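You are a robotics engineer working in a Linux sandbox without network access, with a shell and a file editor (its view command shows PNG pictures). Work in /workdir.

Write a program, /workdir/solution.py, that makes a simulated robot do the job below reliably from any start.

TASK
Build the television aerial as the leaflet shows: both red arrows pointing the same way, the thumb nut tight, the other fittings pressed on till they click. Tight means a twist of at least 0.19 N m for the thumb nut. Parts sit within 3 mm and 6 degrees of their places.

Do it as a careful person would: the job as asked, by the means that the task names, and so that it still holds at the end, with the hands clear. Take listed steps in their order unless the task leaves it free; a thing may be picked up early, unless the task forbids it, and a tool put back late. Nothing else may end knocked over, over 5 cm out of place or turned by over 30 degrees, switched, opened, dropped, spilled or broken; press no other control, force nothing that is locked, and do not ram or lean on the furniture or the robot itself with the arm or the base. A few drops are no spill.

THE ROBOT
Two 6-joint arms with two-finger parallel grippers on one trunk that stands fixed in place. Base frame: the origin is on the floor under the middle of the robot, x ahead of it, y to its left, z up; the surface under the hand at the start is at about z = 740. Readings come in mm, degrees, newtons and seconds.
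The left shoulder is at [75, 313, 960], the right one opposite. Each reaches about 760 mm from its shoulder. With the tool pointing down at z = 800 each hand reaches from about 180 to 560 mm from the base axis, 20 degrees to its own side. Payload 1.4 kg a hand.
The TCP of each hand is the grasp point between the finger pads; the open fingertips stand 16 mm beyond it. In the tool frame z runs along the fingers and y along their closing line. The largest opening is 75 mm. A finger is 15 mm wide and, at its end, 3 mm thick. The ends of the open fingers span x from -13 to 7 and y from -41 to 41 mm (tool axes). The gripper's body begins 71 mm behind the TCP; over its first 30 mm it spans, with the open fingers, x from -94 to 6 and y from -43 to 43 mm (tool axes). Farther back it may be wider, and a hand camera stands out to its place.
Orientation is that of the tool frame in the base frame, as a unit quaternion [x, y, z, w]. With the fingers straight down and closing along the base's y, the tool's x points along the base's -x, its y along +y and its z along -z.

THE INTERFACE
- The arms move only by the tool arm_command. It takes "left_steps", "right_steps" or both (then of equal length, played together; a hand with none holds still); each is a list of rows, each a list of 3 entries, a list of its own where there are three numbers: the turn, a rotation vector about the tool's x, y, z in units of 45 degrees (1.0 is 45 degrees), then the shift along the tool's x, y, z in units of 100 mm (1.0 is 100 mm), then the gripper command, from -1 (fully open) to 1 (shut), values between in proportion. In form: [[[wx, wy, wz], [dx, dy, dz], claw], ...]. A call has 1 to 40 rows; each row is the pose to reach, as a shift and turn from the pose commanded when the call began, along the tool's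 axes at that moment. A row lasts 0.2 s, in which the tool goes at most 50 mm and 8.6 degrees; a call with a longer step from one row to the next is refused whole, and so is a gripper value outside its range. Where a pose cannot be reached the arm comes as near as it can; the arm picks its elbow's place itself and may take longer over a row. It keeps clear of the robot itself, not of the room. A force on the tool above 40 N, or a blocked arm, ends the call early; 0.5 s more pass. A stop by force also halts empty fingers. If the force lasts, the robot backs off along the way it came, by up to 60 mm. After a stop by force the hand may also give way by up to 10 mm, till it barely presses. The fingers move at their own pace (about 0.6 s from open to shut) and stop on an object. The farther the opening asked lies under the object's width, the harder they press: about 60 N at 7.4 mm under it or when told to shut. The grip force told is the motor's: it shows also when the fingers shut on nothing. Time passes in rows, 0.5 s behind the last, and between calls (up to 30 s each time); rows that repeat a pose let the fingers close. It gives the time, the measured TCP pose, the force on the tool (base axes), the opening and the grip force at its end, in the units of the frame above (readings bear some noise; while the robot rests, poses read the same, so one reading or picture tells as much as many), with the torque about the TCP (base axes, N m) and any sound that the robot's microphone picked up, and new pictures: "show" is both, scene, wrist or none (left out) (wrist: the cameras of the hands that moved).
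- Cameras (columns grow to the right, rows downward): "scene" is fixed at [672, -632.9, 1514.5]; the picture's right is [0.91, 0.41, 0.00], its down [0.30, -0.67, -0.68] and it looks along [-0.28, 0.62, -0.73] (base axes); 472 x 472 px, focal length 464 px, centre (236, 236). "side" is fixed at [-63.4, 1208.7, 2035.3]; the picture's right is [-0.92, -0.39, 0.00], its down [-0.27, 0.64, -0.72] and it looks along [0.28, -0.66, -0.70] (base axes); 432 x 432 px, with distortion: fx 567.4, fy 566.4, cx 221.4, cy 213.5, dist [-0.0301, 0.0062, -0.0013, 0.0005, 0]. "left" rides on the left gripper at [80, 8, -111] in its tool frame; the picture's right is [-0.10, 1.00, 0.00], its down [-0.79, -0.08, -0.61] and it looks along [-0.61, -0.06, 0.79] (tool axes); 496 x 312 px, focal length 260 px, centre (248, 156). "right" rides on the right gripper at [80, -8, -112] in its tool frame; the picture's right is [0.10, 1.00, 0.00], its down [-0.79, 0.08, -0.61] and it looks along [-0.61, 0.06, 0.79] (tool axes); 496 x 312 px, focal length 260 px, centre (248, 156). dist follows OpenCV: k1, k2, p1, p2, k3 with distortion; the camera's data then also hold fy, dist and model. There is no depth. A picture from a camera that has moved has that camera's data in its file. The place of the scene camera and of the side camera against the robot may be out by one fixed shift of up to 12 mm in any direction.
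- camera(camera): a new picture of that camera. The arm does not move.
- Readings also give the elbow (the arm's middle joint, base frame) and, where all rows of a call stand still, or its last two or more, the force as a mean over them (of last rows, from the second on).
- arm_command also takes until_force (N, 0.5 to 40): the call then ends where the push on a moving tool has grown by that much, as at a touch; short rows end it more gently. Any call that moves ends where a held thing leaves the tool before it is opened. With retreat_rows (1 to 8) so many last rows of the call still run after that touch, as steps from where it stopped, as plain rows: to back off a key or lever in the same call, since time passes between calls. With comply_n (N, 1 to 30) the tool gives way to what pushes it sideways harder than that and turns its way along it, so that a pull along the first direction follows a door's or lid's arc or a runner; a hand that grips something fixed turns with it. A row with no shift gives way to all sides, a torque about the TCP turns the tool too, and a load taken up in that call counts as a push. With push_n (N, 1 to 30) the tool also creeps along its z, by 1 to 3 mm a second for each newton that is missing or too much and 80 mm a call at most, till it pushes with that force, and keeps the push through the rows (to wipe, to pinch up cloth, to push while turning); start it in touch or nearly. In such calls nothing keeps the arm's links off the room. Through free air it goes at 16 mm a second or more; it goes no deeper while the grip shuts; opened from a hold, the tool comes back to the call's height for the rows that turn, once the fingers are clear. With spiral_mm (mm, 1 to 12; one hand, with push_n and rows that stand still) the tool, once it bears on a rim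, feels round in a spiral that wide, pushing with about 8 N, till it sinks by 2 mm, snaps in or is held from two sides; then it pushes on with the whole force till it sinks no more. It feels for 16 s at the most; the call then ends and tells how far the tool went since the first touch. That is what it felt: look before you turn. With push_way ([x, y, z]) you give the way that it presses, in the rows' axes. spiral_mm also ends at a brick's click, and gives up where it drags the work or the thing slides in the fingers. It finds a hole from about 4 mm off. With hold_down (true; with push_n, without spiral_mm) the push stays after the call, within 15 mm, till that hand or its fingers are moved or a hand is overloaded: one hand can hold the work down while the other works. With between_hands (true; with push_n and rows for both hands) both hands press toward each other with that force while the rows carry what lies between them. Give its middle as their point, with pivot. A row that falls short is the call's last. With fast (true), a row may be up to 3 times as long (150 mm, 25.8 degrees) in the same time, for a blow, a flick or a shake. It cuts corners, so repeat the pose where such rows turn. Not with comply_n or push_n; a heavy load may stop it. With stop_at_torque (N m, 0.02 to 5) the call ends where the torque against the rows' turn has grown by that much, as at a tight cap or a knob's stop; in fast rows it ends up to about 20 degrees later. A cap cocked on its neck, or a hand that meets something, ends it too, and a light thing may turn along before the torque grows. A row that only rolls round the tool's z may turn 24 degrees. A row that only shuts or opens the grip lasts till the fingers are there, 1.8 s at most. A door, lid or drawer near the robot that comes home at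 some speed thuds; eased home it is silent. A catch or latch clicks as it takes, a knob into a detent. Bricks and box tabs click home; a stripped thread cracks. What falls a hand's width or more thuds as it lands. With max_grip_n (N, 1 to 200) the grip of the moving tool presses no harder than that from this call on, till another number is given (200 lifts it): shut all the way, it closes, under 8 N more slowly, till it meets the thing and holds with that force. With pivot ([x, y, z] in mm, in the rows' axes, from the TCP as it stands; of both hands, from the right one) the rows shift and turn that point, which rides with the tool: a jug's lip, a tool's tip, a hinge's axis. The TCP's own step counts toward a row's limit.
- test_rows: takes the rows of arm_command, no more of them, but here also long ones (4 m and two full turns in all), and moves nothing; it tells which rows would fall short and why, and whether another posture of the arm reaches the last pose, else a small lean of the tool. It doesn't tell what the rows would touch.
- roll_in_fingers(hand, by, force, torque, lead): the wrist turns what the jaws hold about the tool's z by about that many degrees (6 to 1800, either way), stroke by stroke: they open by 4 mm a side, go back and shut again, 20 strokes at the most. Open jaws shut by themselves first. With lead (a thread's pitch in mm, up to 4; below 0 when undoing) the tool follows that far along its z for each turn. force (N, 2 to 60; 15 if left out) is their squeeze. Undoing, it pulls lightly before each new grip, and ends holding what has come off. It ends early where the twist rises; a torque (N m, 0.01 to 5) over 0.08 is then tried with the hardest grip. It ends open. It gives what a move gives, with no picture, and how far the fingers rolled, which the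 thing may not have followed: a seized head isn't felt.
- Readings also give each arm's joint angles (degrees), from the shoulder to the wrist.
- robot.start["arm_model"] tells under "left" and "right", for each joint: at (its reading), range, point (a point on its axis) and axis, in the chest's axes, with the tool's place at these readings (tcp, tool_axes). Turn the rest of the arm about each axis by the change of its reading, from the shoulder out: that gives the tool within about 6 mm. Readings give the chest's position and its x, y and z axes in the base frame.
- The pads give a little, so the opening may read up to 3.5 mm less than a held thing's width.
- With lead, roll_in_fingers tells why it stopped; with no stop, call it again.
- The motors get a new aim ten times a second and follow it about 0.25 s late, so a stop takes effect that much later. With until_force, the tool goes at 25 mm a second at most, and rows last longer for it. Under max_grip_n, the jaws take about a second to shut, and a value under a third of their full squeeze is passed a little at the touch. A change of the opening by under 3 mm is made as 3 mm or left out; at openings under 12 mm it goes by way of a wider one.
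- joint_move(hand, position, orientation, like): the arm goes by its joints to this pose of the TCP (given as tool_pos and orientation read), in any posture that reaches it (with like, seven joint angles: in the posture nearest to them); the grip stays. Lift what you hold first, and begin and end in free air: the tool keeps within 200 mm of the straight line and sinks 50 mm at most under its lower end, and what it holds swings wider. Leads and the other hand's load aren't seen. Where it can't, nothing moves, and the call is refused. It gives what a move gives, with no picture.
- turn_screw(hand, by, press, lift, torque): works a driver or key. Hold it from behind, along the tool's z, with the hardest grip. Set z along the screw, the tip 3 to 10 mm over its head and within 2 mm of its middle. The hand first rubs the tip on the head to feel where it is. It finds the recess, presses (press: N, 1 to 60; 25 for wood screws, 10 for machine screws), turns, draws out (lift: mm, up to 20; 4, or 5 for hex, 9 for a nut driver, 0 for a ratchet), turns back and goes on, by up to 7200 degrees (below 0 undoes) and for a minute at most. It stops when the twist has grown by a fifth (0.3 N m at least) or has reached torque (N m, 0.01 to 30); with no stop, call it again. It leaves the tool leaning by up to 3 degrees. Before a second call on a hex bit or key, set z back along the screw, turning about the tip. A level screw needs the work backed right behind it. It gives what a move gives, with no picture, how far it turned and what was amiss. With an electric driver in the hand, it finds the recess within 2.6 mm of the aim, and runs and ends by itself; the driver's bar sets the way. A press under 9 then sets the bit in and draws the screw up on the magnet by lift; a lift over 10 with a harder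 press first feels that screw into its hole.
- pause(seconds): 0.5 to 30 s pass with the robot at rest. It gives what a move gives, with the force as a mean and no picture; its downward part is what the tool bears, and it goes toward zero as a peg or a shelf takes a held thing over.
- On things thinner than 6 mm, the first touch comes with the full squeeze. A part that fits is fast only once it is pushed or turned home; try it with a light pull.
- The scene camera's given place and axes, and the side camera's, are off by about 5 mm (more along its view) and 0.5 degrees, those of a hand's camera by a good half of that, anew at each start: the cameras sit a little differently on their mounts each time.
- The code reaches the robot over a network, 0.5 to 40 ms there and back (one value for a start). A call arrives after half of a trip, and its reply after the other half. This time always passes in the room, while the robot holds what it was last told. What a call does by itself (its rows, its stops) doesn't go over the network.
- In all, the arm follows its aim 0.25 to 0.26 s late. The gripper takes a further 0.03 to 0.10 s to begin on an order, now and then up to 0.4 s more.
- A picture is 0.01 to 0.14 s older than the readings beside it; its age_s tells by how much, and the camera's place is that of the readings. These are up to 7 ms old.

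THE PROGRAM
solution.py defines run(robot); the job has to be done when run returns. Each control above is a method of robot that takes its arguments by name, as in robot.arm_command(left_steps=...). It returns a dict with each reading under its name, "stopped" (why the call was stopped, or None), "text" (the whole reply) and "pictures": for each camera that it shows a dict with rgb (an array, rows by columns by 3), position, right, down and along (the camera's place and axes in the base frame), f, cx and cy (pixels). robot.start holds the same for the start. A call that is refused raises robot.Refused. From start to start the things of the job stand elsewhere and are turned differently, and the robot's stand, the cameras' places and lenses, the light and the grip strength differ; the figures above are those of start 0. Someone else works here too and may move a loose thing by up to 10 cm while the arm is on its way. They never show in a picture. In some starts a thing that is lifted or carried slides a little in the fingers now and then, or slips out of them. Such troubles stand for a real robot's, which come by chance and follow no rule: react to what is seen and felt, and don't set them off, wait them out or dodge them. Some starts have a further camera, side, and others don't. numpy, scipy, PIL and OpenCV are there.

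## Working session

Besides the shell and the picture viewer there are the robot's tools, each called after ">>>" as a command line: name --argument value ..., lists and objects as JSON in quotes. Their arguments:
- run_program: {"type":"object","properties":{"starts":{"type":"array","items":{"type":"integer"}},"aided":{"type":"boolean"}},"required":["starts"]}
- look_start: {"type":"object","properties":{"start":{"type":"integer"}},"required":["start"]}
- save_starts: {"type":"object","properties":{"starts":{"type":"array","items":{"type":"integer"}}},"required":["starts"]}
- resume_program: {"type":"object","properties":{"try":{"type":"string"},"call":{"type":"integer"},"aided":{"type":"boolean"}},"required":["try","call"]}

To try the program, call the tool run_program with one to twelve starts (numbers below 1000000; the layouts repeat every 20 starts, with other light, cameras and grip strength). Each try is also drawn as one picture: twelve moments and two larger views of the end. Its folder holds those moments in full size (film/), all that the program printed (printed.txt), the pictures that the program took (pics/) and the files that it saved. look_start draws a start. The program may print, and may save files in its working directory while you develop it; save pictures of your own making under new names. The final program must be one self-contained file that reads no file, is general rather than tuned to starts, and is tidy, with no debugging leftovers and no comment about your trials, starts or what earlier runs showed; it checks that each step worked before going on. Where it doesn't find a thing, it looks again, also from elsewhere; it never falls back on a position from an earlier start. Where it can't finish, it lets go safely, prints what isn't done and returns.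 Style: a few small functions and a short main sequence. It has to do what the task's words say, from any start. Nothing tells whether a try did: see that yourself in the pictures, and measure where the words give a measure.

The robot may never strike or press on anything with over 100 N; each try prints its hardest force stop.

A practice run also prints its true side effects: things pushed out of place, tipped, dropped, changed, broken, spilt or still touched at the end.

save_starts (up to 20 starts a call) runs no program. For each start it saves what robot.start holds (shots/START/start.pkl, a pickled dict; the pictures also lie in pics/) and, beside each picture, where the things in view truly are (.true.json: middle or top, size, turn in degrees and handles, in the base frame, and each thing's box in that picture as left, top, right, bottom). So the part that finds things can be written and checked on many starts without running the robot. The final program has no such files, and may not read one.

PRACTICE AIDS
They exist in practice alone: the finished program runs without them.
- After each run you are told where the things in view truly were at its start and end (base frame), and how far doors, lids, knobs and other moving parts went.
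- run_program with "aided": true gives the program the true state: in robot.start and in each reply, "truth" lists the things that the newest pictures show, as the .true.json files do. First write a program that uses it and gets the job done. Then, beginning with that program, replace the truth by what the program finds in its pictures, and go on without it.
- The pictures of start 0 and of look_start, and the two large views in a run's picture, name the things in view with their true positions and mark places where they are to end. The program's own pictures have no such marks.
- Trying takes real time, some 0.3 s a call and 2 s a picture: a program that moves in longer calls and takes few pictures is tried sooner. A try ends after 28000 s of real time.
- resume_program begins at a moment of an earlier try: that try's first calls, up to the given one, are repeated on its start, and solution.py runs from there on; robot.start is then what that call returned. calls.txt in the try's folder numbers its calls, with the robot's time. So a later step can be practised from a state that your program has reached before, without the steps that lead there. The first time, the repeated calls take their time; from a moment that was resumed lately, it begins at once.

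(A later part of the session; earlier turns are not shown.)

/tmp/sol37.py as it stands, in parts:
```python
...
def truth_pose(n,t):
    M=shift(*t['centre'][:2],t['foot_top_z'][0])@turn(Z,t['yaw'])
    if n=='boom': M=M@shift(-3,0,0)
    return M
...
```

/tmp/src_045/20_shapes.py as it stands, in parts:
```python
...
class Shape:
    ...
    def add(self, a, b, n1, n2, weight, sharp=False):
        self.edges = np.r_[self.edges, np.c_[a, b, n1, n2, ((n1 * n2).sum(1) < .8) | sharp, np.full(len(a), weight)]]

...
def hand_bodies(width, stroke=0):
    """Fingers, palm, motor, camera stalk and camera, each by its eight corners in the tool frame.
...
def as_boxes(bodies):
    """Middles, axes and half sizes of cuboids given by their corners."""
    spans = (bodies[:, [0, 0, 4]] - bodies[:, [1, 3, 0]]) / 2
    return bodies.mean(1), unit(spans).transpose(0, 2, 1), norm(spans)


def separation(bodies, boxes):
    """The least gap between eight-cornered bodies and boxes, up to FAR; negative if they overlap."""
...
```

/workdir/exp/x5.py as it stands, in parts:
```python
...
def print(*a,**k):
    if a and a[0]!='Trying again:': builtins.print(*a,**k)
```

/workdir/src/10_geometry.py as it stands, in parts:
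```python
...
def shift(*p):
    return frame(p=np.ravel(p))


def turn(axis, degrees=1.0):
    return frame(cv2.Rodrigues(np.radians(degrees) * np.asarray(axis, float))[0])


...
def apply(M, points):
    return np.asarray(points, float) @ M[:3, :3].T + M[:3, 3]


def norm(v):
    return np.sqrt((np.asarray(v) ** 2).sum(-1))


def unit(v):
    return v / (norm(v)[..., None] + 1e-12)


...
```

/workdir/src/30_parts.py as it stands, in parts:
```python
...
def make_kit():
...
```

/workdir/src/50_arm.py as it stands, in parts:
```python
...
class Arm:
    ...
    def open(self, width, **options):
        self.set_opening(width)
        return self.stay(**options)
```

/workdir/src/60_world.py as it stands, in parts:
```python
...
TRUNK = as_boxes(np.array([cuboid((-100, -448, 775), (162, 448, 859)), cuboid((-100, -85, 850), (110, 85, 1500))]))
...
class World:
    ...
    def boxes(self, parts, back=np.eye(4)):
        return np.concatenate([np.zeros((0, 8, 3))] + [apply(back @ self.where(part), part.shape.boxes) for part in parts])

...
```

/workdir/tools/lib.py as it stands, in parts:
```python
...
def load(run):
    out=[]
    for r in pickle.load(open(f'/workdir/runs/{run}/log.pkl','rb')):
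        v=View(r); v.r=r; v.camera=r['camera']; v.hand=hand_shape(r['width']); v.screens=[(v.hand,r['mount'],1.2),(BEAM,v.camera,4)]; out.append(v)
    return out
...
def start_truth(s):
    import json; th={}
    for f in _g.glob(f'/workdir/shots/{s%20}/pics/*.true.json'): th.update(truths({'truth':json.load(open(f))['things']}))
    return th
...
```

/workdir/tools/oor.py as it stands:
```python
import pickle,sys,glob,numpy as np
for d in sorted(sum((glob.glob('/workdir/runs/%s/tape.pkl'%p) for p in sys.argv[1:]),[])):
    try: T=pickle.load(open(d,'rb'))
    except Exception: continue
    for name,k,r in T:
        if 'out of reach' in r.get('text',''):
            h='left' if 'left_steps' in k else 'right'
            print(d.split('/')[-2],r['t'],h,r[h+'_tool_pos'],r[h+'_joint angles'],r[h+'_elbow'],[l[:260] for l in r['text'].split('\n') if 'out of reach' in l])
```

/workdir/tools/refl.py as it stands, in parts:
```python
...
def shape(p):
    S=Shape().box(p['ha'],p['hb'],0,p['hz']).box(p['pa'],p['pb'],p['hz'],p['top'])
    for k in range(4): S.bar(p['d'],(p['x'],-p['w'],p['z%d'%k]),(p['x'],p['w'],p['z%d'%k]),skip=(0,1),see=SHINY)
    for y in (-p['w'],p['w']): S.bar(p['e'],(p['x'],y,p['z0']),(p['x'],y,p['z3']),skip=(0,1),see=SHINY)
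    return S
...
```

```bash
cd /workdir && cat src/70_moves.py; sed -n 60,156p src/10_geometry.py; sed -n '/def boxes/,/def picture/p' src/60_world.py
```

```text
# ---------------------------------------------------------------- getting about

def within_limits(arm, q):
    return np.clip(q, LOW + 5 + arm.errors[1], HIGH - 5 + arm.errors[1])


def lifted(arm, q, z):
    """A posture with the tool raised to a height, and drawn in as far as that needs."""
    G = arm.frames(q)[6]
    G[2, 3] = max(G[2, 3], z)
    inward = unit((shoulder(arm.hand) - G[:3, 3]) * [1, 1, 0])
    Q = arm.solve(np.array([shift(inward * d) @ G for d in range(0, 200, 10)]))
    return within_limits(arm, Q[np.argmax((Q[:, 2] > 40) & (Q[:, 3] < 88))])


def rest(hand):
    return inverse(hand, pointing((270, 420 * SIDE[hand], 1000), 25 * SIDE[hand], 10))


def stride(a, b):
    """Roughly how far the hand goes between two postures."""
    return norm((b - a) * [8, 8, 6, 4, 3, 3])


def on_the_way(a, b):
    return np.linspace(a, b, int(stride(a, b) / 14) + 2)[1:]


def explore(arm, start, goal, clear):
    """A way through clear postures, if one is found by growing a tree from each end, at random and toward the other."""
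    rng, trees = np.random.default_rng(0), ([[start]], [[goal]])
    for k in range(600):
        aim = within_limits(arm, rng.normal(trees[k % 2][rng.integers(len(trees[k % 2]))][-1], rng.choice([4, 15, 30])))
        for tree in trees[::(-1) ** k]:
            path = min(tree, key=lambda path: stride(path[-1], aim))
            postures = list(itertools.takewhile(clear, on_the_way(path[-1], aim)))
            if not postures:
                break
            tree.append(path + postures[-1:])
            aim = postures[-1]
        if stride(trees[0][-1][-1], trees[1][-1][-1]) < 1:
            path = trees[0][-1] + trees[1][-1][-2::-1]
            for n in range(len(path) - 2, 0, -1):
                if all(map(clear, on_the_way(path[n - 1], path[n + 1]))):
                    del path[n]
            return path
    return None


def route(world, arm, goal):
    """Postures that lead to the goal posture with room to spare."""
    boxes, hand, start = world.obstacles(arm, now=True), world.hand(arm), arm.q
    ends = [world.room(arm, q, hand, boxes) for q in (start, goal)]

    def spare(q, wanted):
        room = world.room(arm, q, hand, boxes)
        need = min(wanted, ends[0] - 1 + stride(q, start) / 9, ends[1] - 1 + stride(q, goal) / 9)
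        return min(room - need, 100 * (room - min(*ends, 6) + 1.5))

    def margin(path, enough):
        worst = FAR
        for q in np.random.default_rng(0).permutation(np.concatenate([on_the_way(a, b) for a, b in zip(path, path[1:])])):
            worst = min(worst, spare(q, 24))
            if worst < enough:
                break
        return worst

    heights = [forward(arm.hand, q)[2, 3] for q in (start, goal)]
    paths, detours = [[start, goal]], []
    for z in sorted([min(heights) + 30, *(max(heights) + np.array([0, 35, 70, 110, 160, 220]))]):
        up, down = lifted(arm, start, z), lifted(arm, goal, z)
        paths += [[start, up, goal], [start, down, goal], [start, up, down, goal]]
        detours.append([start, up, rest(arm.hand), down, goal])
    best, chosen = -25, None
    for path in paths + detours:
        value = margin(path, best)
        if value > best:
            best, chosen = value, path
        if best >= 0:
            break
    if best < -12:
        chosen = (explore(arm, start, goal, lambda q: spare(q, 16) > -2) or chosen
                  or explore(arm, start, goal, lambda q: spare(q, 8) > -2))
    if chosen is None:
        raise Trouble('no free way for the %s arm' % arm.hand)
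    return [q for k, q in enumerate(chosen) if k == 0 or np.abs(q - chosen[k - 1]).max() > .3 or k == len(chosen) - 1]


def go(world, arm, q, **options):
    """Takes an arm through free air to a posture."""
    for _ in range(3):
        if arm.sweep(route(world, arm, q), **options):
            return
        arm.rebase()
        if norm(arm.force) > 10:
            break
    raise Trouble('the %s arm was stopped on its way' % arm.hand)


def travel(world, arm, goal, **options):
    """Takes an arm to a posture or a tool pose, with the other arm out of the way."""
    for other in world.arms:
        if other is not arm and np.abs(other.q - rest(other.hand)).max() > 12:
            go(world, other, rest(other.hand))
    go(world, arm, arm.solve(goal) if goal.ndim == 2 else goal, **options)


def effort(arm, Q):
    return norm((Q - arm.q) * [1, 1, .7, .5, .5, .4])


def viewpoint(world, arm, point, distance, unlike, facing, room):
    """A posture whose camera has a clear view of a point: from another direction than those
    in `unlike`, and as much along the line `facing` as may be. Gives its price too."""
    sight = unit(np.array([-.33, 0, .94]))
    poses = np.array([pointing((0, 0, 0), yaw, pitch) for yaw in range(-180, 180, 15) for pitch in (-20, -5, 10, 25, 40)])
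    spans = np.repeat([1, 1.2, 1.5, 2], len(poses))
    poses = np.tile(poses, (4, 1, 1))
    ways = poses[:, :3, :3] @ sight
    poses[:, :3, 3] = point - ways * distance * spans[:, None] - poses[:, :3, :3] @ arm.mount[:3, 3]
    Q = arm.solve(poses)
    cost = effort(arm, Q) + 200 * spans + 40 * np.abs(ways[:, 2] + .88) - 300 * np.minimum(np.abs(ways @ facing), .6)
    for other in unlike:
        cost += 200 * np.exp(-(norm(ways - other) / .45) ** 2)
    boxes, hand = world.obstacles(arm), world.hand(arm)
    tall = [(BEAM, np.eye(4))] + [(p.shape, inv(world.where(p))) for p in world.known()
                                  if arm not in p.lineage() and norm(world.where(p)[:2, 3] - point[:2]) > 20]
    for k in np.argsort(cost):
        eye = apply(poses[k], arm.mount[:3, 3])
        if arm.leeway(Q[k]) > 7 and world.room(arm, Q[k], hand, boxes) > room and not any(
                hidden(S.solids, apply(M, eye), apply(M, [point - 30 * ways[k]]), 10)[0] for S, M in tall):
            return cost[k] + norm(point - shoulder(arm.hand)) / 2, arm, Q[k], ways[k]
    return np.inf, arm, None, None


def look_at(world, point, distance, unlike, arms=None, facing=0 * Z, room=20):
    """Takes a picture of a point, if it can be seen; its direction is added to the list `unlike`."""
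    _, arm, q, way = min((viewpoint(world, arm, point, distance, unlike, facing, room) for arm in arms or world.arms),
                         key=lambda option: option[0])
    if q is None:
        return None
    travel(world, arm, q, show=True)
    unlike.append(way)
    return picture(world, arm)


def picture(world, arm):
    """The newest picture of a hand's camera, tied to the big things in it."""
    view = world.picture(arm)
    for part in world.known():
        if part.seat is None:
            world.track(view, part, .58)
    return view
def step(v):
    """The pose made of a shift and a rotation vector in radians."""
    return frame(cv2.Rodrigues(v[3:])[0], v[:3])


def gap(A, B):
    """The step that leads from pose A to pose B, in the axes of A."""
    D = inv(A) @ B
    return np.concatenate([D[:3, 3], cv2.Rodrigues(D[:3, :3])[0][:, 0]])


def apart(A, B):
    """Distance and angle between two poses."""
    g = gap(A, B)
    return norm(g[:3]), np.degrees(norm(g[3:]))


def between(A, B, t):
    return A @ step(gap(A, B) * t)


def adjoint(M):
    """Carries a small step from the frame M into the frame that M is given in."""
    A = np.zeros((6, 6))
    A[:3, :3] = A[3:, 3:] = M[:3, :3]
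    A[:3, 3:] = np.cross(M[:3, 3], M[:3, :3].T).T
    return A


def spread(*sigmas, about=np.eye(4)):
    """Covariance of a pose from six deviations, taken in the frame `about`."""
    A = adjoint(about) * np.concatenate([sigmas[:3], np.radians(sigmas[3:])])
    return A @ A.T


def yaw_of(M):
    return np.degrees(np.arctan2(M[1, 0], M[0, 0]))


def aligning(a, b):
    """The least turn that takes direction a to direction b."""
    axis = np.cross(a, b)
    return turn(unit(axis), np.degrees(np.arctan2(norm(axis), np.dot(a, b))))


def pointing(p, yaw=0, pitch=0, lean=0):
    """A tool at p with its fingers down, then pitched forward and leant sideways."""
    return shift(p) @ turn(Z, yaw) @ turn(Y, 180 - pitch) @ turn(X, lean)


# ---------------------------------------------------------------- arm model

SIDE = {'left': 1, 'right': -1}
LOW = np.array([-148, -88, 33, -88, -88, -118.])
HIGH = np.array([148, 118, 175, 88, 88, 118.])
JOINT_AXES = (2, 1, 1, 1, 0, 2)
LINKS = ((20, 0, 0), (0, 0, 264), (-60, 0, 245), (0, 0, 74), (0, 0, 0))
TCP = shift(44, 0, 166.6)


def shoulder(hand):
    return np.array([60, 300 * SIDE[hand], 960.])


def chain(hand, q):
    """The frames of the six joints, and the tool's."""
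    M, frames = np.eye(4), []
    for link, axis, angle in zip((shoulder(hand),) + LINKS, JOINT_AXES, np.radians(q)):
        A, i, j = shift(link), (axis + 1) % 3, (axis + 2) % 3
        A[i, i] = A[j, j] = np.cos(angle)
        A[j, i], A[i, j] = np.sin(angle), -np.sin(angle)
        M = M @ A
        frames.append(M)
    return frames + [M @ TCP]


def forward(hand, q):
    return chain(hand, q)[-1]


def inverse(hand, G):
    """Joint angles for one tool pose or a stack of them; out of reach the elbow is straight."""
    R = G[..., :3, :3]
    W = G[..., :3, 3] - R @ TCP[:3, 3] - shoulder(hand)
    azimuth = np.arctan2(W[..., 1], W[..., 0])
    c, s = np.cos(azimuth)[..., None], np.sin(azimuth)[..., None]
    out, side = c * R[..., 0, :] + s * R[..., 1, :], c * R[..., 1, :] - s * R[..., 0, :]
    pitch = np.arctan2(out[..., 2], R[..., 2, 2]) % (2 * np.pi)
    a = norm(W[..., :2]) - 20 - 74 * np.sin(pitch)
    b = W[..., 2] - 74 * np.cos(pitch)
    fore = np.hypot(60, 245)
    bend = np.arccos(np.clip((a * a + b * b - 264 ** 2 - fore ** 2) / (2 * 264 * fore), -1, 1))
    upper = np.arctan2(a, b) - np.arctan2(fore * np.sin(bend), 264 + fore * np.cos(bend))
    elbow = bend + np.arctan2(60, 245)
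    return np.degrees(np.stack([azimuth, upper, elbow, pitch - upper - elbow,
                                -np.arcsin(np.clip(side[..., 2], -1, 1)),
                                np.arctan2(side[..., 0], side[..., 1])], -1))
    def boxes(self, parts, back=np.eye(4)):
        return np.concatenate([np.zeros((0, 8, 3))] + [apply(back @ self.where(part), part.shape.boxes) for part in parts])

    def swing(self, arm, read, pose):
        """How a pose that rides on a hand changes with the state."""
        J, back = np.zeros((6, len(self.P))), inv(pose)
        joints = np.transpose([adjoint(back @ F)[:, 3 + a] for F, a in zip(arm.frames(read + arm.error(read)), JOINT_AXES)])
        J[:, arm.state:arm.state + 24] = np.radians(np.tile(joints, 4)) * arm.causes(read).ravel()
        J[:3, arm.state + 24:arm.state + 27] = back[:3, :3]
        return J

    def sensitivity(self, view, part):
        """How a part's pose, as a camera saw it, changes with the state."""
        pose, k = self.where(part), view.arm.state
        J = -self.swing(view.arm, view.read, pose)
        J[:, k + 27:k + 33] = -adjoint(inv(pose) @ view.camera)
        for link in part.lineage():
            if isinstance(link, Arm):
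                J += self.swing(link, link.read, pose)
            else:
                J[:, link.state:link.state + 6] = adjoint(inv(pose) @ self.where(link))
        return J

    def correct(self, J, H, g):
        """Takes in a measurement given by its information H and its pull g."""
        K = self.P @ J.T @ np.linalg.inv(np.eye(len(H)) + H @ J @ self.P @ J.T)
        self.P -= K @ H @ J @ self.P
        self.P = (self.P + self.P.T) / 2
        d = K @ g
        for arm in self.arms:
            errors, origin, mount = np.split(d[arm.state:arm.state + 33], [24, 27])
            arm.errors, arm.origin = arm.errors + errors.reshape(4, 6), arm.origin + origin
            arm.mount = arm.mount @ step(mount)
        for part in self.known():
            part.pose = part.pose @ step(d[part.state:part.state + 6])

    def age(self, arm):
        """An arm's play changes as it travels."""
        keep, k = np.exp(-arm.travel / 40), slice(arm.state, arm.state + 6)
        arm.errors[0], arm.travel = arm.errors[0] * keep, 0.0
        self.P[k] *= keep
        self.P[:, k] *= keep
        self.P[k, k] += np.eye(6) * PLAY ** 2 * (1 - keep ** 2)

    def obstacles(self, arm, without=(), now=False):
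        """What an arm has to keep clear of, with the other arm at rest or where it is now."""
        bodies = [BENCH.boxes, BEAM.boxes, self.fence]
        bodies += [[part.shadow] for part in self.parts.values() if part.sought and part.pose is None and part.shadow is not None]
        for other in self.arms:
            if other is not arm:
                hand = np.array([cuboid(B.min(0), B.max(0)) for B in self.hand(other)])
                bodies.append(self.bodies(other, other.q if now else rest(other.hand), hand))
        loose = [part for part in self.known() if part not in without and part.holder not in self.arms]
        return as_boxes(np.concatenate(bodies + [self.boxes(loose)]))

    def bodies(self, arm, q, hand=None):
        frames = arm.frames(q)
        hand = self.hand(arm) if hand is None else hand
        return np.r_[apply(frames[6], hand), [apply(frames[3], WRIST), apply(frames[2], FOREARM)]]

    def room(self, arm, q, hand, boxes):
        """The least gap between an arm in a posture and the things round it, the robot itself included."""
        F = chain(arm.hand, q - arm.error(q))
        own = as_boxes(np.array([apply(F[0], POST), apply(F[1], UPPER_ARM)]))
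        own = [np.concatenate(pair) for pair in zip(own, TRUNK)]
        return min(separation(self.bodies(arm, q, hand), boxes), 2 * separation(apply(F[6], hand[:10]), own) + 3)

    def hand(self, arm):
        return np.r_[hand_bodies(arm.width), self.boxes(self.group(arm), inv(arm.tool))]

    # ------------------------------------------------------------ seeing

    def picture(self, arm):
```

```bash
cd /workdir && sed -n 1,36p src/60_world.py; grep -n -A14 "^def hand_bodies" src/*.py; grep -n -A22 "^def separation" src/*.py; python tools/oor.py '0[0-5]*' '060*' | grep "robot's body" | awk '{print $1,$3,$4,$5,$6,$7,$8,$9,$10,$11,$12,$13}' | sort -u -k1,2 | head -40; sed -n '/SAVED knob/,/SAVED boom/p' runs/045_start39/log.txt | cut -c1-150 | head -20;  sed -n '/SAVED knob/,$p' runs/060_start119/log.txt | grep "plan boom" | cut -c1-120 | tail -12
```

```text
# ---------------------------------------------------------------- where things are

PLAY = .13
BEAM = Shape().box(400, 866, 783, 859, x=-35, see=0)
TRUNK = as_boxes(np.array([cuboid((-100, -448, 775), (162, 448, 859)), cuboid((-100, -85, 850), (110, 85, 1500))]))
BENCH = Shape().box(1000, 2400, TABLE - 50, TABLE, x=600, see=0)


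class World:
    """A Kalman filter over the arms' joint errors, the cameras' mounts and the poses of the parts."""

    def __init__(self, robot):
        self.robot, self.parts, self.area, self.fence = robot, make_kit(), None, np.zeros((0, 8, 3))
        self.arms = [Arm(robot, hand, 33 * k) for k, hand in enumerate(SIDE)]
        for k, part in enumerate(self.parts.values()):
            part.state = 66 + 6 * k
        self.P = np.zeros((66 + 6 * len(self.parts),) * 2)
        for arm in self.arms:
            k = slice(arm.state, arm.state + 33)
            self.P[k, k] = np.diag(np.r_[[PLAY] * 6, 1, 1, 1, 3, 3, 3.5, .4 * SAG + .02, [.25] * 6, [15] * 3,
                                         3, 3, 4, np.radians([.3] * 3)] ** 2)
            usual = inverse(arm.hand, pointing((350, 250 * SIDE[arm.hand], 820)))
            self.correct(self.swing(arm, usual, arm.frames(usual)[6])[:3], np.eye(3) / 5 ** 2, np.zeros(3))

    def time(self):
        return max(arm.reply['t'] for arm in self.arms)

    def reset(self, k, covariance):
        self.P[k:k + 6] = self.P[:, k:k + 6] = 0
        self.P[k:k + 6, k:k + 6] = covariance

    def loosen(self, part, covariance):
        self.P[part.state:part.state + 6, part.state:part.state + 6] += covariance

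src/20_shapes.py:86:def hand_bodies(width, stroke=0):
src/20_shapes.py-87-    """Fingers, palm, motor, camera stalk and camera, each by its eight corners in the tool frame.
src/20_shapes.py-88-    The fingers take up all the room that they need to open by `stroke`."""
src/20_shapes.py-89-    half = max(46, (width + stroke) / 2 + 27)
src/20_shapes.py-90-    return np.array([np.r_[a, b] for R in finger_rings(width, stroke) for a, b in zip(R, R[1:])] + [
src/20_shapes.py-91-        cuboid((-95, -half, -92), (9, half, -57)), cuboid((-95, -30, -200), (-14, 30, -92)),
src/20_shapes.py-92-        cuboid((-14, -12, -134), (80, 12, -122)), cuboid((70, -22, -143), (108, 22, -101))])
src/20_shapes.py-93-
src/20_shapes.py-94-
src/20_shapes.py-95-WRIST = cuboid((-100, -32, -30), (32, 32, 104))
src/20_shapes.py-96-FOREARM = cuboid((-92, -35, 0), (-28, 35, 270))
src/20_shapes.py-97-UPPER_ARM = cuboid((-50, -55, 0), (50, 55, 264))
src/20_shapes.py-98-POST = cuboid((-60, -60, -110), (60, 60, 55))
src/20_shapes.py-99-FAR = 40.0
src/20_shapes.py-100-
src/20_shapes.py:108:def separation(bodies, boxes):
src/20_shapes.py-109-    """The least gap between eight-cornered bodies and boxes, up to FAR; negative if they overlap."""
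src/20_shapes.py-110-    middle, axes, half = boxes
src/20_shapes.py-111-    V = (bodies[:, None] - middle[:, None]) @ axes
src/20_shapes.py-112-    rough = np.maximum(V.min(2) - half, -half - V.max(2)).max(-1)
src/20_shapes.py-113-    i, j = np.nonzero(rough < FAR)
src/20_shapes.py-114-    if not len(i):
src/20_shapes.py-115-        return FAR
src/20_shapes.py-116-    V = V[i, j]
src/20_shapes.py-117-    E = V[:, [1, 3, 4, 5, 6, 7]] - V[:, [0, 0, 0, 1, 2, 3]]
src/20_shapes.py-118-    A = np.concatenate([np.cross(E[:, [0, 0, 1, 0, 1]], E[:, [1, 2, 3, 4, 5]]),
src/20_shapes.py-119-                        np.cross(E[:, :, None], np.eye(3)).reshape(-1, 18, 3)], 1)
src/20_shapes.py-120-    size = norm(A)
src/20_shapes.py-121-    D, extent = A @ V.transpose(0, 2, 1), (np.abs(A) * half[j, None]).sum(-1)
src/20_shapes.py-122-    fine = np.where(size > 1e-3, (np.maximum(D.min(2), -D.max(2)) - extent) / (size + 1e-9), -1e3)
src/20_shapes.py-123-    return min(FAR, np.maximum(rough[i, j], fine.max(1)).min())
036_start23 left [213.2, -3.8, 805.0] [66.6, 33.2, 0.0, 103.1, 43.1, 90.7, -24.1]
036_start24 left [217.1, 95.0, 765.6] [56.7, 16.2, 0.0, 141.7, 9.6, 88.0, -34.1]
037_start23 left [211.1, 0.0, 790.4] [64.6, 26.9, 0.0, 116.5, 26.9, 86.0, -26.2]
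045_start39 left [196.8, -50.6, 770.0] [64.4, 46.1, 0.0, 90.1, 45.3, 75.1, -20.3]
060_start119 left [195.5, -50.4, 768.3] [64.7, 46.5, 0.0, 90.0, 45.4, 75.3, -20.1]
 362.6 SAVED knob call 126
 364.7 examine True boom(200 -44 749 y-84 t0) T(203 -40 749 y-85 t0 z740) #54 q0.65 lead2.23 odds0.0 n1
 364.7 plan boom left final 22 [38, 38] [-65.  49.  90.  46.  13.  20.] [-37.  17. 111.  39.   1. -89.] cpu1.5
 377.6   see #55 foot0.73 boom0.70
 379.3   see #56 foot0.69 boom0.69
 381.4    ! left None [] True [0.  0.  0.3] 39.0
 384.9 TROUBLE the fingers have missed the boom boom(200 -44 750 y-84 t0) T(203 -40 749 y-85 t0 z740)
 390.3 examine True boom(200 -44 750 y-84 t0) T(203 -40 749 y-85 t0 z740) #57 q0.62 lead9.00 odds0.0 n1
 390.3 plan boom left final 22 [38, 38] [-65.  49.  90.  47.  13.  20.] [-37.  17. 111.  39.   1. -90.] cpu1.6
 396.4   see #58 foot0.73 boom0.69
 398.0   see #59 foot0.69 boom0.68
 401.6   hold 22.4 [-0.2  0.2  2.3] [ -0.6   -3.62  -3.83 -14.    -0.23   0.03]
 406.0   load #61 foot0.68 boom0.52 [-1.21  0.75  1.8   3.77  1.94 -0.75] 21.9
 406.0   load #61 foot0.68 boom0.52 [-1.21  0.75  1.8   3.77  1.94 -0.75] 21.9
 406.0 plan boom left final 22 [None, 38] [-64.  45.  86.  55.  13.  20.] [-38.  25.  98.  55.  -1. -91.] cpu0.1
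 414.0   load #62 foot0.76 mast0.75 boom0.38 [-1.21  1.47  1.67  7.41  0.61 -0.17] 21.9 (array([2.2, 0.3, 0. ]),)
 416.5   load #63 foot0.66 mast0.73 boom0.35 [-1.34  1.65  1.83  8.61  0.59  0.06] 21.9 (array([ 1.7, -0.2,  1.4]),)
 421.3   above [-0.33 -0.45  0.21 -0.02 -0.02 -0.18] [ 0.05 -0.09  0.17 -0.06 -0.   -0.13]
 422.4   load #64 foot0.60 mast0.80 boom0.35 [-1.34  1.71  1.83  9.1   0.5   0.19] 21.9 (array([ 1.3, -0.1,  1.6]),)
 424.4   above [ 0.09  0.03 -0.09 -0.08  0.22 -0.  ] [-0.13  0.06 -0.16  0.18 -0.23 -0.09]
 416.7 plan boom left final 22 [38, 38] [-65.  48.  90.  47.  13.  20.] [-38.  17. 111.  38.   0. -92.] cpu1.7
 436.8 plan boom left final 22 [38, 38] [-63.  39. 106.  29.  17.  22.] [-44.  17. 109.  41. -13. -95.] cpu1.6
 465.1 plan boom left final 22 [38, 38] [-65.  48.  91.  46.  13.  20.] [-38.  17. 111.  38.   0. -92.] cpu1.7
 484.9 plan boom left final 22 [38, 38] [-65.  48.  90.  47.  13.  20.] [-38.  17. 111.  38.   0. -92.] cpu1.8
 505.0 plan boom left final 22 [38, 38] [-63.  39. 106.  29.  17.  22.] [-44.  17. 109.  41. -13. -95.] cpu1.8
 555.8 plan boom left final 22 [38, 38] [-63.  39. 106.  29.  18.  22.] [-44.  17. 109.  41. -13. -95.] cpu1.5
 587.8 plan boom left final 22 [38, 38] [-65.  47.  91.  46.  13.  20.] [-38.  17. 111.  38.   0. -92.] cpu2.0
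 612.4 plan boom left final 22 [38, 38] [-65.  48.  91.  46.  13.  20.] [-38.  17. 111.  38.   0. -92.] cpu1.6
 631.5 plan boom left final 22 [38, 38] [-63.  39. 106.  29.  17.  22.] [-44.  17. 109.  41. -13. -95.] cpu2.1
 666.2 plan boom left final 22 [38, 38] [-63.  38. 107.  28.  18.  22.] [-44.  17. 109.  41. -13. -95.] cpu2.1
 711.9 plan boom left final 22 [38, 38] [-65.  48.  91.  46.  13.  20.] [-38.  17. 111.  38.   0. -92.] cpu2.1
 735.1 plan boom left final 22 [38, 38] [-65.  48.  90.  47.  13.  20.] [-38.  17. 111.  38.   0. -92.] cpu2.2
```

```bash
cd /workdir && grep -n test_rows src/*.py exp/*.py | head -5; sed -n 1,60p src/30_parts.py; sed -n 100,124p src/30_parts.py; sed -n 66,86p src/20_shapes.py; cat tools/lib.py | head -30
```

```text
exp/fric.py:13:        r=robot.test_rows(right_steps=rows_to(a,[between(a.command,G,t) for t in (.5,.8,1)])); print({k:v for k,v in r.items() if k!='pictures'})
exp/self.py:17:            try: r=robot.test_rows(**{a.hand+'_steps':rows_to(a,pre+list(Ps))})


# ---------------------------------------------------------------- the kit

STUDS = dict(reflector=-178, dipole=-128, red=-82, orange=-46, yellow=46, green=81, blue=116, purple=151, white=186)
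ROD_LENGTHS = dict(red=171, orange=161, yellow=151, green=141, blue=131, purple=121, white=111)
ORDER = ('mast', 'knob', 'boom', 'washer', 'nut', 'dipole', 'reflector', 'lid', *ROD_LENGTHS)
SHINY = .2
PAD = np.array([1, 0, 10.])


def foot_shape():
    top = 28.3
    S = Shape().box(200, 120, 1.3, top, r=30).box(204, 123.8, 0, 1.3, r=32).mark(rect(25.2, 16, top))
    half = [[31.5, 9.4, top], [61.5, 9.4, top], [61.5, 23.7, top]]
    S.mark(half + [[86.5, 0, top]] + [[x, -y, z] for x, y, z in half[::-1]])
    return S.loft(ring(5.7, top, -62, -15), ring(5.7, 38.2, -62, -15), ring(4.1, 39.2, -62, -15))


def boom_shape():
    S = Shape().box(390, 21.9, 1.2, 12, x=3, r=3.5).mark(rect(14.6, 10.7, 12))
    S.box(386, 20, 0, 1.2, x=3, see=0).mark([[18.7, 6.9, 12], [33.7, 0, 12], [18.7, -6.9, 12]])
    for x in STUDS.values():
        S.loft(rect(5.6, 9.5, 12, x), rect(5.6, 9.5, 17.4, x), rect(4, 7.9, 18.4, x))
    return S


def mast_shape():
    return Shape().box(24.4, 15.5, 0, 109.5).box(13.6, 9.7, 109.5, 120).disc(5.5, 120, 133.5, see=.4)


def rod_shape(length):
    S = Shape().box(14, 20, 0, 24).mark(rect(7, 11, 0), -Z, .7)
    seam = rect(14, 20, 7)
    for a, b in zip(seam, np.roll(seam, -1, 0)):
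        side = unit((a + b) * [1, 1, 0])[None]
        S.add(a[None], b[None], side, side, .25, True)
    for s in (1, -1):
        S.bar(4.5, (0, 10 * s, 13), (0, length / 2 * s, 13), skip=(0,), see=SHINY)
    return S


def dipole_shape():
    S = Shape().box(35.6, 48, 0, 23.6, solid=False).box(35.6, 48, 0, 15, see=0)
    S.mark(rect(30.1, 42.4, 23.6)).mark(rect(22.2, 33, 16)).mark(rect(7, 11, 0), -Z)
    for s in (1, -1):
        S.box(2.8, 48, 0, 23.6, x=16.4 * s, see=0).box(35.6, 2.8, 0, 23.6, y=22.6 * s, see=0)
        S.disc(5.8, 16, 17.9, y=10.1 * s, skip=(0,)).bar(5, (-10, 108 * s, 10.5), (10, 108 * s, 10.5), see=0)
        for x in (-13, 13):
            S.bar(5, (x, 24 * s, 10.5), (x, 102 * s, 10.5), skip=(0, 1), see=SHINY)
    return S


def reflector_shape():
    S = Shape().box(13.5, 23.4, 0, 15.3).box(9.2, 14.8, 15.3, 97.6)
    for z in (11.6, 34, 56, 78):
        S.bar(3.8, (0, -106, z), (0, 106, z), skip=(0, 1), see=SHINY)
    for y in (-103.8, 103.8):
        S.bar(3.2, (0, y, 11.6), (0, y, 78), skip=(0, 1), see=SHINY)
    return S
        hole = (rect(2.5, 6, 0, r=1), np.r_[rect(10.4, 15.4, 0, r=2), rect(10.4, 6, 0)], -Z)
        return [hole] + [(across(7 * s, 7), across(7 * s, 5.5, 8.5), s * X) for s in (1, -1)]
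    return [(ring(3, 0), ring(12, 0), -Z)] if name == 'knob' else []


def grips(point, yaw, width, pitches, price=0, short=0):
    """Ways to hold a part by a point: the tool's pose in the part's frame, the width held and a price."""
    return [(pointing(point, yaw, pitch) @ shift(-PAD - short * Z), width, price) for pitch in pitches]


def shallow(z, yaw, width, pitches):
    """Ways to hold a flat part with the fingertips no lower than z."""
    levels = z + 5.75 * (np.cos(np.radians(pitches)) + np.abs(np.sin(np.radians(pitches))))
    return [way for pitch, level in zip(pitches, levels)
            for way in grips((0, 0, level), yaw, width, [pitch], (pitch / width * 5) ** 2)]


def by_the_ends(z, width, pitches, x=0, yaw=0, short=3.3):
    """Ways to hold a part that lies on its side by its top and its bottom."""
    return [(shift(x, 0, z) @ turn(X, side) @ grip, *rest)
            for side in (90, -90) for grip, *rest in grips((0, 0, 0), yaw, width, pitches, 5, short)]


def by_the_bars(part, pose):
    """Makeshift ways to take a part, as it now lies, by one of its bars."""
        R = apply(aligning(Z, unit(np.subtract(b, a))), ring(d, 0))
        return self.loft(R + a, R + b, **options)


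def finger_rings(width, stroke=0):
    for s in (1, -1):
        yield [np.array([[6.8, s * (width / 2 + inner), z], [6.8, s * ((width + stroke) / 2 + outer), z],
                         [far, s * ((width + stroke) / 2 + outer), z], [far, s * (width / 2 + inner), z]])
               for far, inner, outer, z in ((-4.7, -.2, 2.6, 15.8), (-28.4, .8, 7.2, -10.3),
                                            (-57.9, 2.9, 20.95, -43.25), (-94, 3, 26, -58))]


def hand_shape(width):
    """What a hand's camera sees of its own gripper."""
    S = Shape().box(110, max(2 * width + 52, 100) if width < 25 else width + 52, -110, -59, x=-46, see=0)
    for R in finger_rings(width):
        S.loft(*R[:2], skip=(1,)).loft(*R[1:3], skip=(0, 1)).loft(*R[2:], see=0)
    return S


def hand_bodies(width, stroke=0):
import glob as _g
exec(''.join(open(f).read() for f in sorted(_g.glob('/workdir/src/[1-8]*.py')))+open('/workdir/exp/common.py').read())
def load(run):
    out=[]
    for r in pickle.load(open(f'/workdir/runs/{run}/log.pkl','rb')):
        v=View(r); v.r=r; v.camera=r['camera']; v.hand=hand_shape(r['width']); v.screens=[(v.hand,r['mount'],1.2),(BEAM,v.camera,4)]; out.append(v)
    return out
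def draw(v,items,scale=3,g=1.6,box=None):
    im=cv2.resize(np.ascontiguousarray(v.rgb[:,:,::-1]),None,fx=scale,fy=scale,interpolation=cv2.INTER_CUBIC); im=(255*(im/255.)**(1/g)).astype(np.uint8)
    for shape,C,*col in items:
        P=v.outline(shape,C,2.)[0]
        for u in (v.pixels(apply(C,P))+.5)*scale-.5: cv2.circle(im,tuple(int(round(a)) for a in u),0,col[0] if col else (0,255,255),-1)
    if box is not None:
        (u,w),(a,b)=box; im=cv2.getRectSubPix(im,(a,b),(float(round((u+.5)*scale))+.5*((a+1)%2),float(round((w+.5)*scale))+.5*((b+1)%2)))
    return np.ascontiguousarray(im[::-1,::-1])
def sheet(ims,c,out='/workdir/v/a.png'):
    H=max(i.shape[0] for i in ims); W=max(i.shape[1] for i in ims); o=np.zeros((H*-(-len(ims)//c),W*c,3),np.uint8)
    for k,i in enumerate(ims): o[k//c*H:k//c*H+i.shape[0],k%c*W:k%c*W+i.shape[1]]=i
    cv2.imwrite(out,o)
def start_truth(s):
    import json; th={}
    for f in _g.glob(f'/workdir/shots/{s%20}/pics/*.true.json'): th.update(truths({'truth':json.load(open(f))['things']}))
    return th
def calibrate(build,theta,obs,sig=1.5,iters=10,spans=(4,2),fixed=()):
    names=[k for k in theta if k not in fixed]; t0=dict(theta)
    for it in range(iters):
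        cache={}; n=len(names); A=np.eye(n)/sig**2; b=-np.array([theta[k]-t0[k] for k in names])/sig**2; gs=[]; rs=[]
        for o in obs:
            arg=o.get('arg')
            if arg not in cache: cache[arg]=[build(theta,arg)]+[build({**theta,k:theta[k]+.02},arg) for k in names]
```

```bash
cd /workdir && cat > tools/oor2.py <<'E'
import pickle,sys,glob,numpy as np,re
G={}; exec(''.join(open(f).read() for f in sorted(glob.glob('/workdir/src/*.py'))),G); globals().update(G)
np.set_printoptions(precision=1,suppress=True,linewidth=170)
seen=set()
for d in sorted(sum((glob.glob('/workdir/runs/%s/tape.pkl'%p) for p in sys.argv[1:]),[])):
    try: T=pickle.load(open(d,'rb'))
    except Exception: continue
    for name,k,r in T:
        if "robot's body" in r.get('text',''):
            h='left' if 'left_steps' in k else 'right'
            x=np.array(r[h+'_orientation']); P=shift(r[h+'_tool_pos'])@turn(unit(x[:3]),2*np.degrees(np.arctan2(norm(x[:3]),x[3])))
            key=(d,tuple(np.round(P[:3,3]/4)))
            if key in seen: continue
            seen.add(key); w=r[h+'_width']; H=apply(P,hand_bodies(w))
            print(d.split('/')[-2],P[:3,3],'z',P[:3,2].round(2)*100,'w',w,np.array([separation(H[[i]],TRUNK) for i in range(10)]),re.findall(r'short by [\d.]+',r['text']))
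E
python tools/oor2.py 036_start2[34] 037_start23 045_start39 060_start119
```

```text
036_start23 [213.2  -3.8 805. ] z [   2.   -1. -100.] w 38.0 [40.  40.  40.  24.4  9.7  5.   3.6 40.  40.  40. ] ['short by 3.0']
036_start23 [211.1  -4.5 769. ] z [  1. -19. -98.] w 38.0 [40.  40.  40.  22.1  7.4  1.4  0.2 18.1 39.3 27.8] ['short by 3.0']
036_start24 [217.1  95.  765.6] z [  9. -20. -98.] w 38.1 [40.  40.  40.  27.3  9.8  2.5 -0.6 15.9 35.3 25. ] ['short by 4.0']
037_start23 [211.1   0.  790.4] z [  1. -18. -98.] w 38.0 [40.  40.  40.  22.2  7.5  2.1  1.  24.  40.  29.6] ['short by 5.0']
037_start23 [212.8  -5.1 796.8] z [   3.    0. -100.] w 38.0 [40.  40.  40.  23.7  8.4  2.1  1.  28.8 40.  38.3] ['short by 12.0']
045_start39 [196.8 -50.6 770. ] z [-24.  -9. -97.] w 39.0 [40.  40.  40.  10.   5.6  4.3  2.9 29.7 40.  26.8] ['short by 5.0']
060_start119 [195.5 -50.4 768.3] z [-24.  -8. -97.] w 39.5 [40.  40.  40.   8.6  4.1  2.8  1.4 28.4 40.  25.8] ['short by 5.0']
060_start119 [196.9 -49.3 772.4] z [-22. -29. -93.] w 39.5 [40.  40.  40.   9.8  4.2  2.6  1.2 27.4 40.  25.4] ['short by 5.0']
060_start119 [197.4 -48.8 774.3] z [-22. -29. -93.] w 39.5 [40.  40.  40.  10.2  4.8  3.1  1.7 27.9 40.  26.1] ['short by 4.0']
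060_start119 [196.1 -50.5 770.2] z [-24.  -9. -97.] w 39.5 [40.  40.  40.   9.   4.5  3.2  1.7 28.7 40.  26. ] ['short by 4.0']
060_start119 [197.1 -47.1 768.5] z [-22. -28. -93.] w 39.5 [40.  40.  40.  10.1  4.3  2.6  1.2 27.3 40.  25.3] ['short by 5.0']
```

```bash
cd /workdir && cat src/84_foot.py | sed -n 95,162p; python - <<'E'
exec(open('/workdir/tools/lib.py').read())
K=make_kit()
for s in range(20):
    th=start_truth(s); b=th['boom']; B=truth_pose('boom',b)
    others=np.concatenate([apply(truth_pose(n,t),K[n].shape.boxes) for n,t in th.items() if n!='boom'])
    print(s,b['centre'],b['yaw'],'foot',th['foot']['centre'],th['foot']['yaw'],[round(separation(apply(shift(d,0,0)@B,K['boom'].shape.boxes[:1]),as_boxes(others))) for d in (0,15,30)])
E
grep -h "plan boom" runs/060_start11[0-8]/log.txt runs/04[5-7]*/log.txt | cut -c1-110 | awk '{print $4,$5,$6,$7,$8,$9,$10,$11,$12,$13,$14,$15}' | head -50
```

```text
            best = (price + extra, (arm, *ways[k][:2], opening, end))
    return best[1]


def slide_foot(world, path, arm, grip, width, opening):
    """Slides the foot along a path by the mast, with most of its weight on the hand."""
    foot, mast = world.parts['foot'], world.parts['mast']
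    grasp(world, arm, mast, grip, width, opening)
    hold, centre = inv(foot.pose) @ arm.tool, apply(inv(arm.tool), world.middle(mast))
    arm.bear(LIFT * Z, centre, rows=5)
    ahead = path + unit(np.gradient(path, axis=0)) * TRAIL
    poses = standing(np.r_[ahead, ahead[-1:], ahead[-1:]]) @ inv(standing(path[0])) @ foot.pose
    arm.follow(arm.solve(poses @ hold), free=False, push=LIFT * Z, point=centre)
    arm.bear(-2 * Z, centre, rows=5)
    arm.relax()
    pose = arm.tool @ inv(hold)
    pose = shift(*pose[:2, 3], foot.pose[2, 3]) @ turn(Z, yaw_of(pose) - yaw_of(foot.pose)) @ frame(foot.pose[:3, :3])
    world.put(foot, pose, spread(5, 5, .7, .3, .3, 3))
    foot.last = world.middle(foot)
    arm.open(opening)
    arm.line(arm.tool @ shift(0, 0, -BACK_OFF), 8, free=False, show=True)
    see(world, arm, foot, mast)


def rehearse(world, place, enough):
    """The price of all the moves that are to come, with the foot at a place."""
    before, total = world.snapshot(), 0
    world.parts['foot'].pose = standing(place)
    for part in map(world.parts.get, ORDER):
        if not part.fitted and part.pose is not None and total < enough:
            total += min(plan(world, part)[1], HOPELESS)
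        part.pose, part.holder = part.seat, part.base
    world.go_back(before)
    return total


def choose_place(world, floor, here):
    """The place for the foot from which the rest of the job is easiest; it may be the present one."""
    places = np.array(list(itertools.product(np.arange(290, 540, 10), np.arange(-80, 170, 15), np.arange(42, 139, 12))), float)
    places = np.r_[[here], places[foot_room(floor, places) > 14]]
    extras = np.r_[-40, 4 * np.maximum(0, 24 - foot_room(floor, places[1:]))]
    prices, best, chosen = foot_price(world, places) + extras, np.inf, here
    for count in range(16):
        k = prices.argmin()
        if prices[k] == np.inf or count >= 4 and best < HOPELESS:
            break
        total = rehearse(world, places[k], best - extras[k]) + extras[k] + foot_price(world, places[k:k + 1])[0] / 2
        if total < best:
            best, chosen = total, places[k]
        prices[1:][norm((places[1:] - places[k]) * (1, 1, 2)) < 45] = prices[k] = np.inf
    return chosen


def bring_foot(world, foot):
    """Moves the foot near, and turns it so that each end of the boom comes to the arm that has its parts."""
    boom = world.parts['boom']
    boxes = world.boxes([part for part in world.known() if foot not in part.lineage()])
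    floor = Floor(world, np.r_[boxes, apply(boom.pose, [cuboid((-40, -24, 0), (40, 24, 9))])], (45, 0))
    goal = None
    for _ in range(4):
        here = np.array([*foot.pose[:2, 3], yaw_of(foot.pose)])
        goal = choose_place(world, floor, here) if goal is None else goal
        path = foot_path(floor, here, goal)
        way = None if np.less(apart(standing(here), standing(goal)), (18, 7)).all() else plan_slide(world, path)
        if way is None:
            break
        slide_foot(world, path[:way[-1] + 1], *way[:-1])
    return True
0 [320.0, 57.0, 749.0] -90.0 foot [468.0, -45.0, 759.0] -29.0 [18, 3, -10]
1 [358.0, 112.0, 749.0] -82.0 foot [505.0, 102.0, 759.0] 85.0 [30, 35, 20]
2 [321.0, 117.0, 749.0] -91.0 foot [509.0, 52.0, 759.0] -76.0 [36, 36, 36]
3 [214.0, -3.0, 749.0] -93.0 foot [379.0, -1.0, 759.0] 125.0 [35, 27, 12]
4 [222.0, 107.0, 749.0] -89.0 foot [387.0, 46.0, 759.0] -133.0 [38, 23, 8]
5 [267.0, 8.0, 749.0] -87.0 foot [456.0, -41.0, 759.0] -52.0 [12, 16, 31]
6 [264.0, 116.0, 749.0] -86.0 foot [452.0, 180.0, 759.0] 176.0 [40, 40, 40]
7 [321.0, -43.0, 749.0] -89.0 foot [487.0, 31.0, 759.0] 67.0 [40, 40, 28]
8 [209.0, 40.0, 749.0] 87.0 foot [359.0, 86.0, 759.0] 57.0 [32, 17, 2]
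9 [223.0, 26.0, 749.0] -94.0 foot [389.0, 62.0, 759.0] 48.0 [40, 26, 11]
10 [216.0, 19.0, 749.0] -82.0 foot [360.0, -71.0, 759.0] 80.0 [29, 14, 0]
11 [339.0, 58.0, 749.0] -86.0 foot [476.0, 138.0, 759.0] -88.0 [40, 40, 36]
12 [263.0, 53.0, 749.0] -90.0 foot [452.0, 12.0, 759.0] 57.0 [38, 38, 38]
13 [304.0, -61.0, 749.0] -88.0 foot [510.0, -6.0, 759.0] 57.0 [40, 39, 39]
14 [328.0, 63.0, 749.0] -82.0 foot [493.0, 110.0, 759.0] 110.0 [40, 40, 40]
15 [362.0, 15.0, 749.0] -94.0 foot [563.0, 53.0, 759.0] 75.0 [38, 37, 30]
16 [308.0, 110.0, 749.0] -86.0 foot [503.0, 110.0, 759.0] 68.0 [40, 40, 40]
17 [313.0, -39.0, 749.0] -91.0 foot [478.0, -79.0, 759.0] -126.0 [33, 31, 16]
18 [213.0, 18.0, 749.0] -94.0 foot [380.0, -18.0, 759.0] -36.0 [39, 24, 9]
19 [203.0, -40.0, 749.0] -85.0 foot [377.0, 52.0, 759.0] 4.0 [27, 35, 37]
left final 22 [38, 38] [-61. 39. 107. 39. 13. 22.] [-43.
left final 22 [None, 38] [-61. 37. 103. 46. 13. 22.] [-42.
left final 22 [38, 38] [-47. 52. 86. 51. -6. 38.] [
left final 22 [38, 38] [-56. 45. 99. 45. -5. 34.] [-30.
right final 22 [38, 38] [ 50. 40. 106. 34. -1. -42.]
left final 22 [38, 38] [-49. 50. 89. 49. -5. 33.] [
right ('stage', array([ 415., -152., 740.]), np.float64(1.0)) 22 [38, 38] [ 51.
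left final 22 [38, 38] [-58. 73. 45. 38. -33. -50.] [-26.
left final 22 [38, 38] [-44. 33. 118. 29. 0. 43.] [-31.
left final 22 [38, 38] [-58. 63. 63. 62. -5. 33.] [-24.
right ('stage', array([238., 59., 740.]), np.float64(1.0)) 22 [38, 38] [ 61. 48.
left final 22 [38, 38] [-59. 33. 119. 29. -0. 30.] [
left final 22 [38, 38] [-55. 18. 142. 12. 6. 34.] [
left final 22 [38, 38] [-62. 37. 111. 32. -0. 32.] [-40.
right ('stage', array([229., 17., 740.]), np.float64(1.0)) 22 [38, 38] [ 62. 38.
right final 22 [38, 38] [ 65. 45. 96. 39. -0. -25.]
left final 22 [38, 38] [-47. 52. 86. 51. -6. 38.] [
left final 22 [38, 38] [-44. 34. 117. 29. 0. 43.] [-30.
right ('stage', array([237., 54., 740.]), np.float64(1.0)) 22 [38, 38] [ 64. 46.
left final 22 [38, 38] [-59. 34. 117. 30. -0. 31.] [
left final 22 [38, 38] [-65. 49. 90. 46. 13. 20.] [-37.
left final 22 [38, 38] [-65. 49. 90. 47. 13. 20.] [-37.
left final 22 [None, 38] [-64. 45. 86. 55. 13. 20.] [-38.
right final 22 [38, 38] [ 66. 50. 91. 49. 4. -22.]
left final 22 [38, 38] [-49. 42. 103. 36. 0. 42.] [-31.
left final 22 [38, 38] [-43. 56. 82. 58. -12. 38.] [
left final 22 [38, 38] [-40. 34. 116. 30. 0. 50.] [-25.
left final 22 [38, 38] [-58. 43. 100. 38. 1. 29.] [-31.
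left final 22 [38, 38] [-46. 29. 124. 27. 1. 39.] [-28.
right final 22 [38, 38] [ 54. 49. 90. 48. 6. -37.]
right final 22 [29, 38] [ 62. 40. 104. 32. -18. -25.]
left final 22 [38, 38] [-50. 51. 88. 49. -5. 33.] [
left final 22 [38, 38] [-62. 37. 112. 31. 0. 32.] [-40.
left final 22 [38, 38] [-54. 35. 114. 31. 19. 43.] [-46.
left final 22 [38, 38] [-61. 39. 107. 39. 13. 22.] [-43.
left final 22 [None, 38] [-61. 35. 105. 45. 12. 21.] [-42.
left final 22 [38, 38] [-62. 40. 106. 39. 14. 21.] [-43.
left final 22 [None, 38] [-62. 36. 105. 45. 13. 20.] [-42.
left final 22 [38, 38] [-56. 45. 99. 45. -5. 34.] [-30.
left final 22 [38, 38] [-53. 38. 109. 33. 0. 39.] [
left ('stage', array([ 362., -171., 740.]), np.float64(1.0)) 22 [38, 38] [-52. 39.
right final 22 [38, 38] [ 21. 33. 119. 23. 7. 51.]
right final 22 [38, 38] [ 26. 29. 126. 15. 16. 56.]
right ('stage', array([ 498., -386., 748.]), np.float64(1.0)) 22 [38, 38] [ 52.
right final 22 [38, 38] [-9. 47. 89. 41. 20. 81.] [
right final 22 [38, 38] [-9. 46. 90. 41. 20. 82.] [
right final 22 [38, 38] [ 57. 58. 78. 62. 10. -31.]
left ('stage', array([329., -39., 740.]), np.float64(1.0)) 22 [38, 38] [-56. 54. 79.
right final 22 [38, 38] [ 43. 36. 111. 35. 9. 104.]
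left final 22 [38, 38] [-44. 42. 108. 38. -7. 46.] [
```

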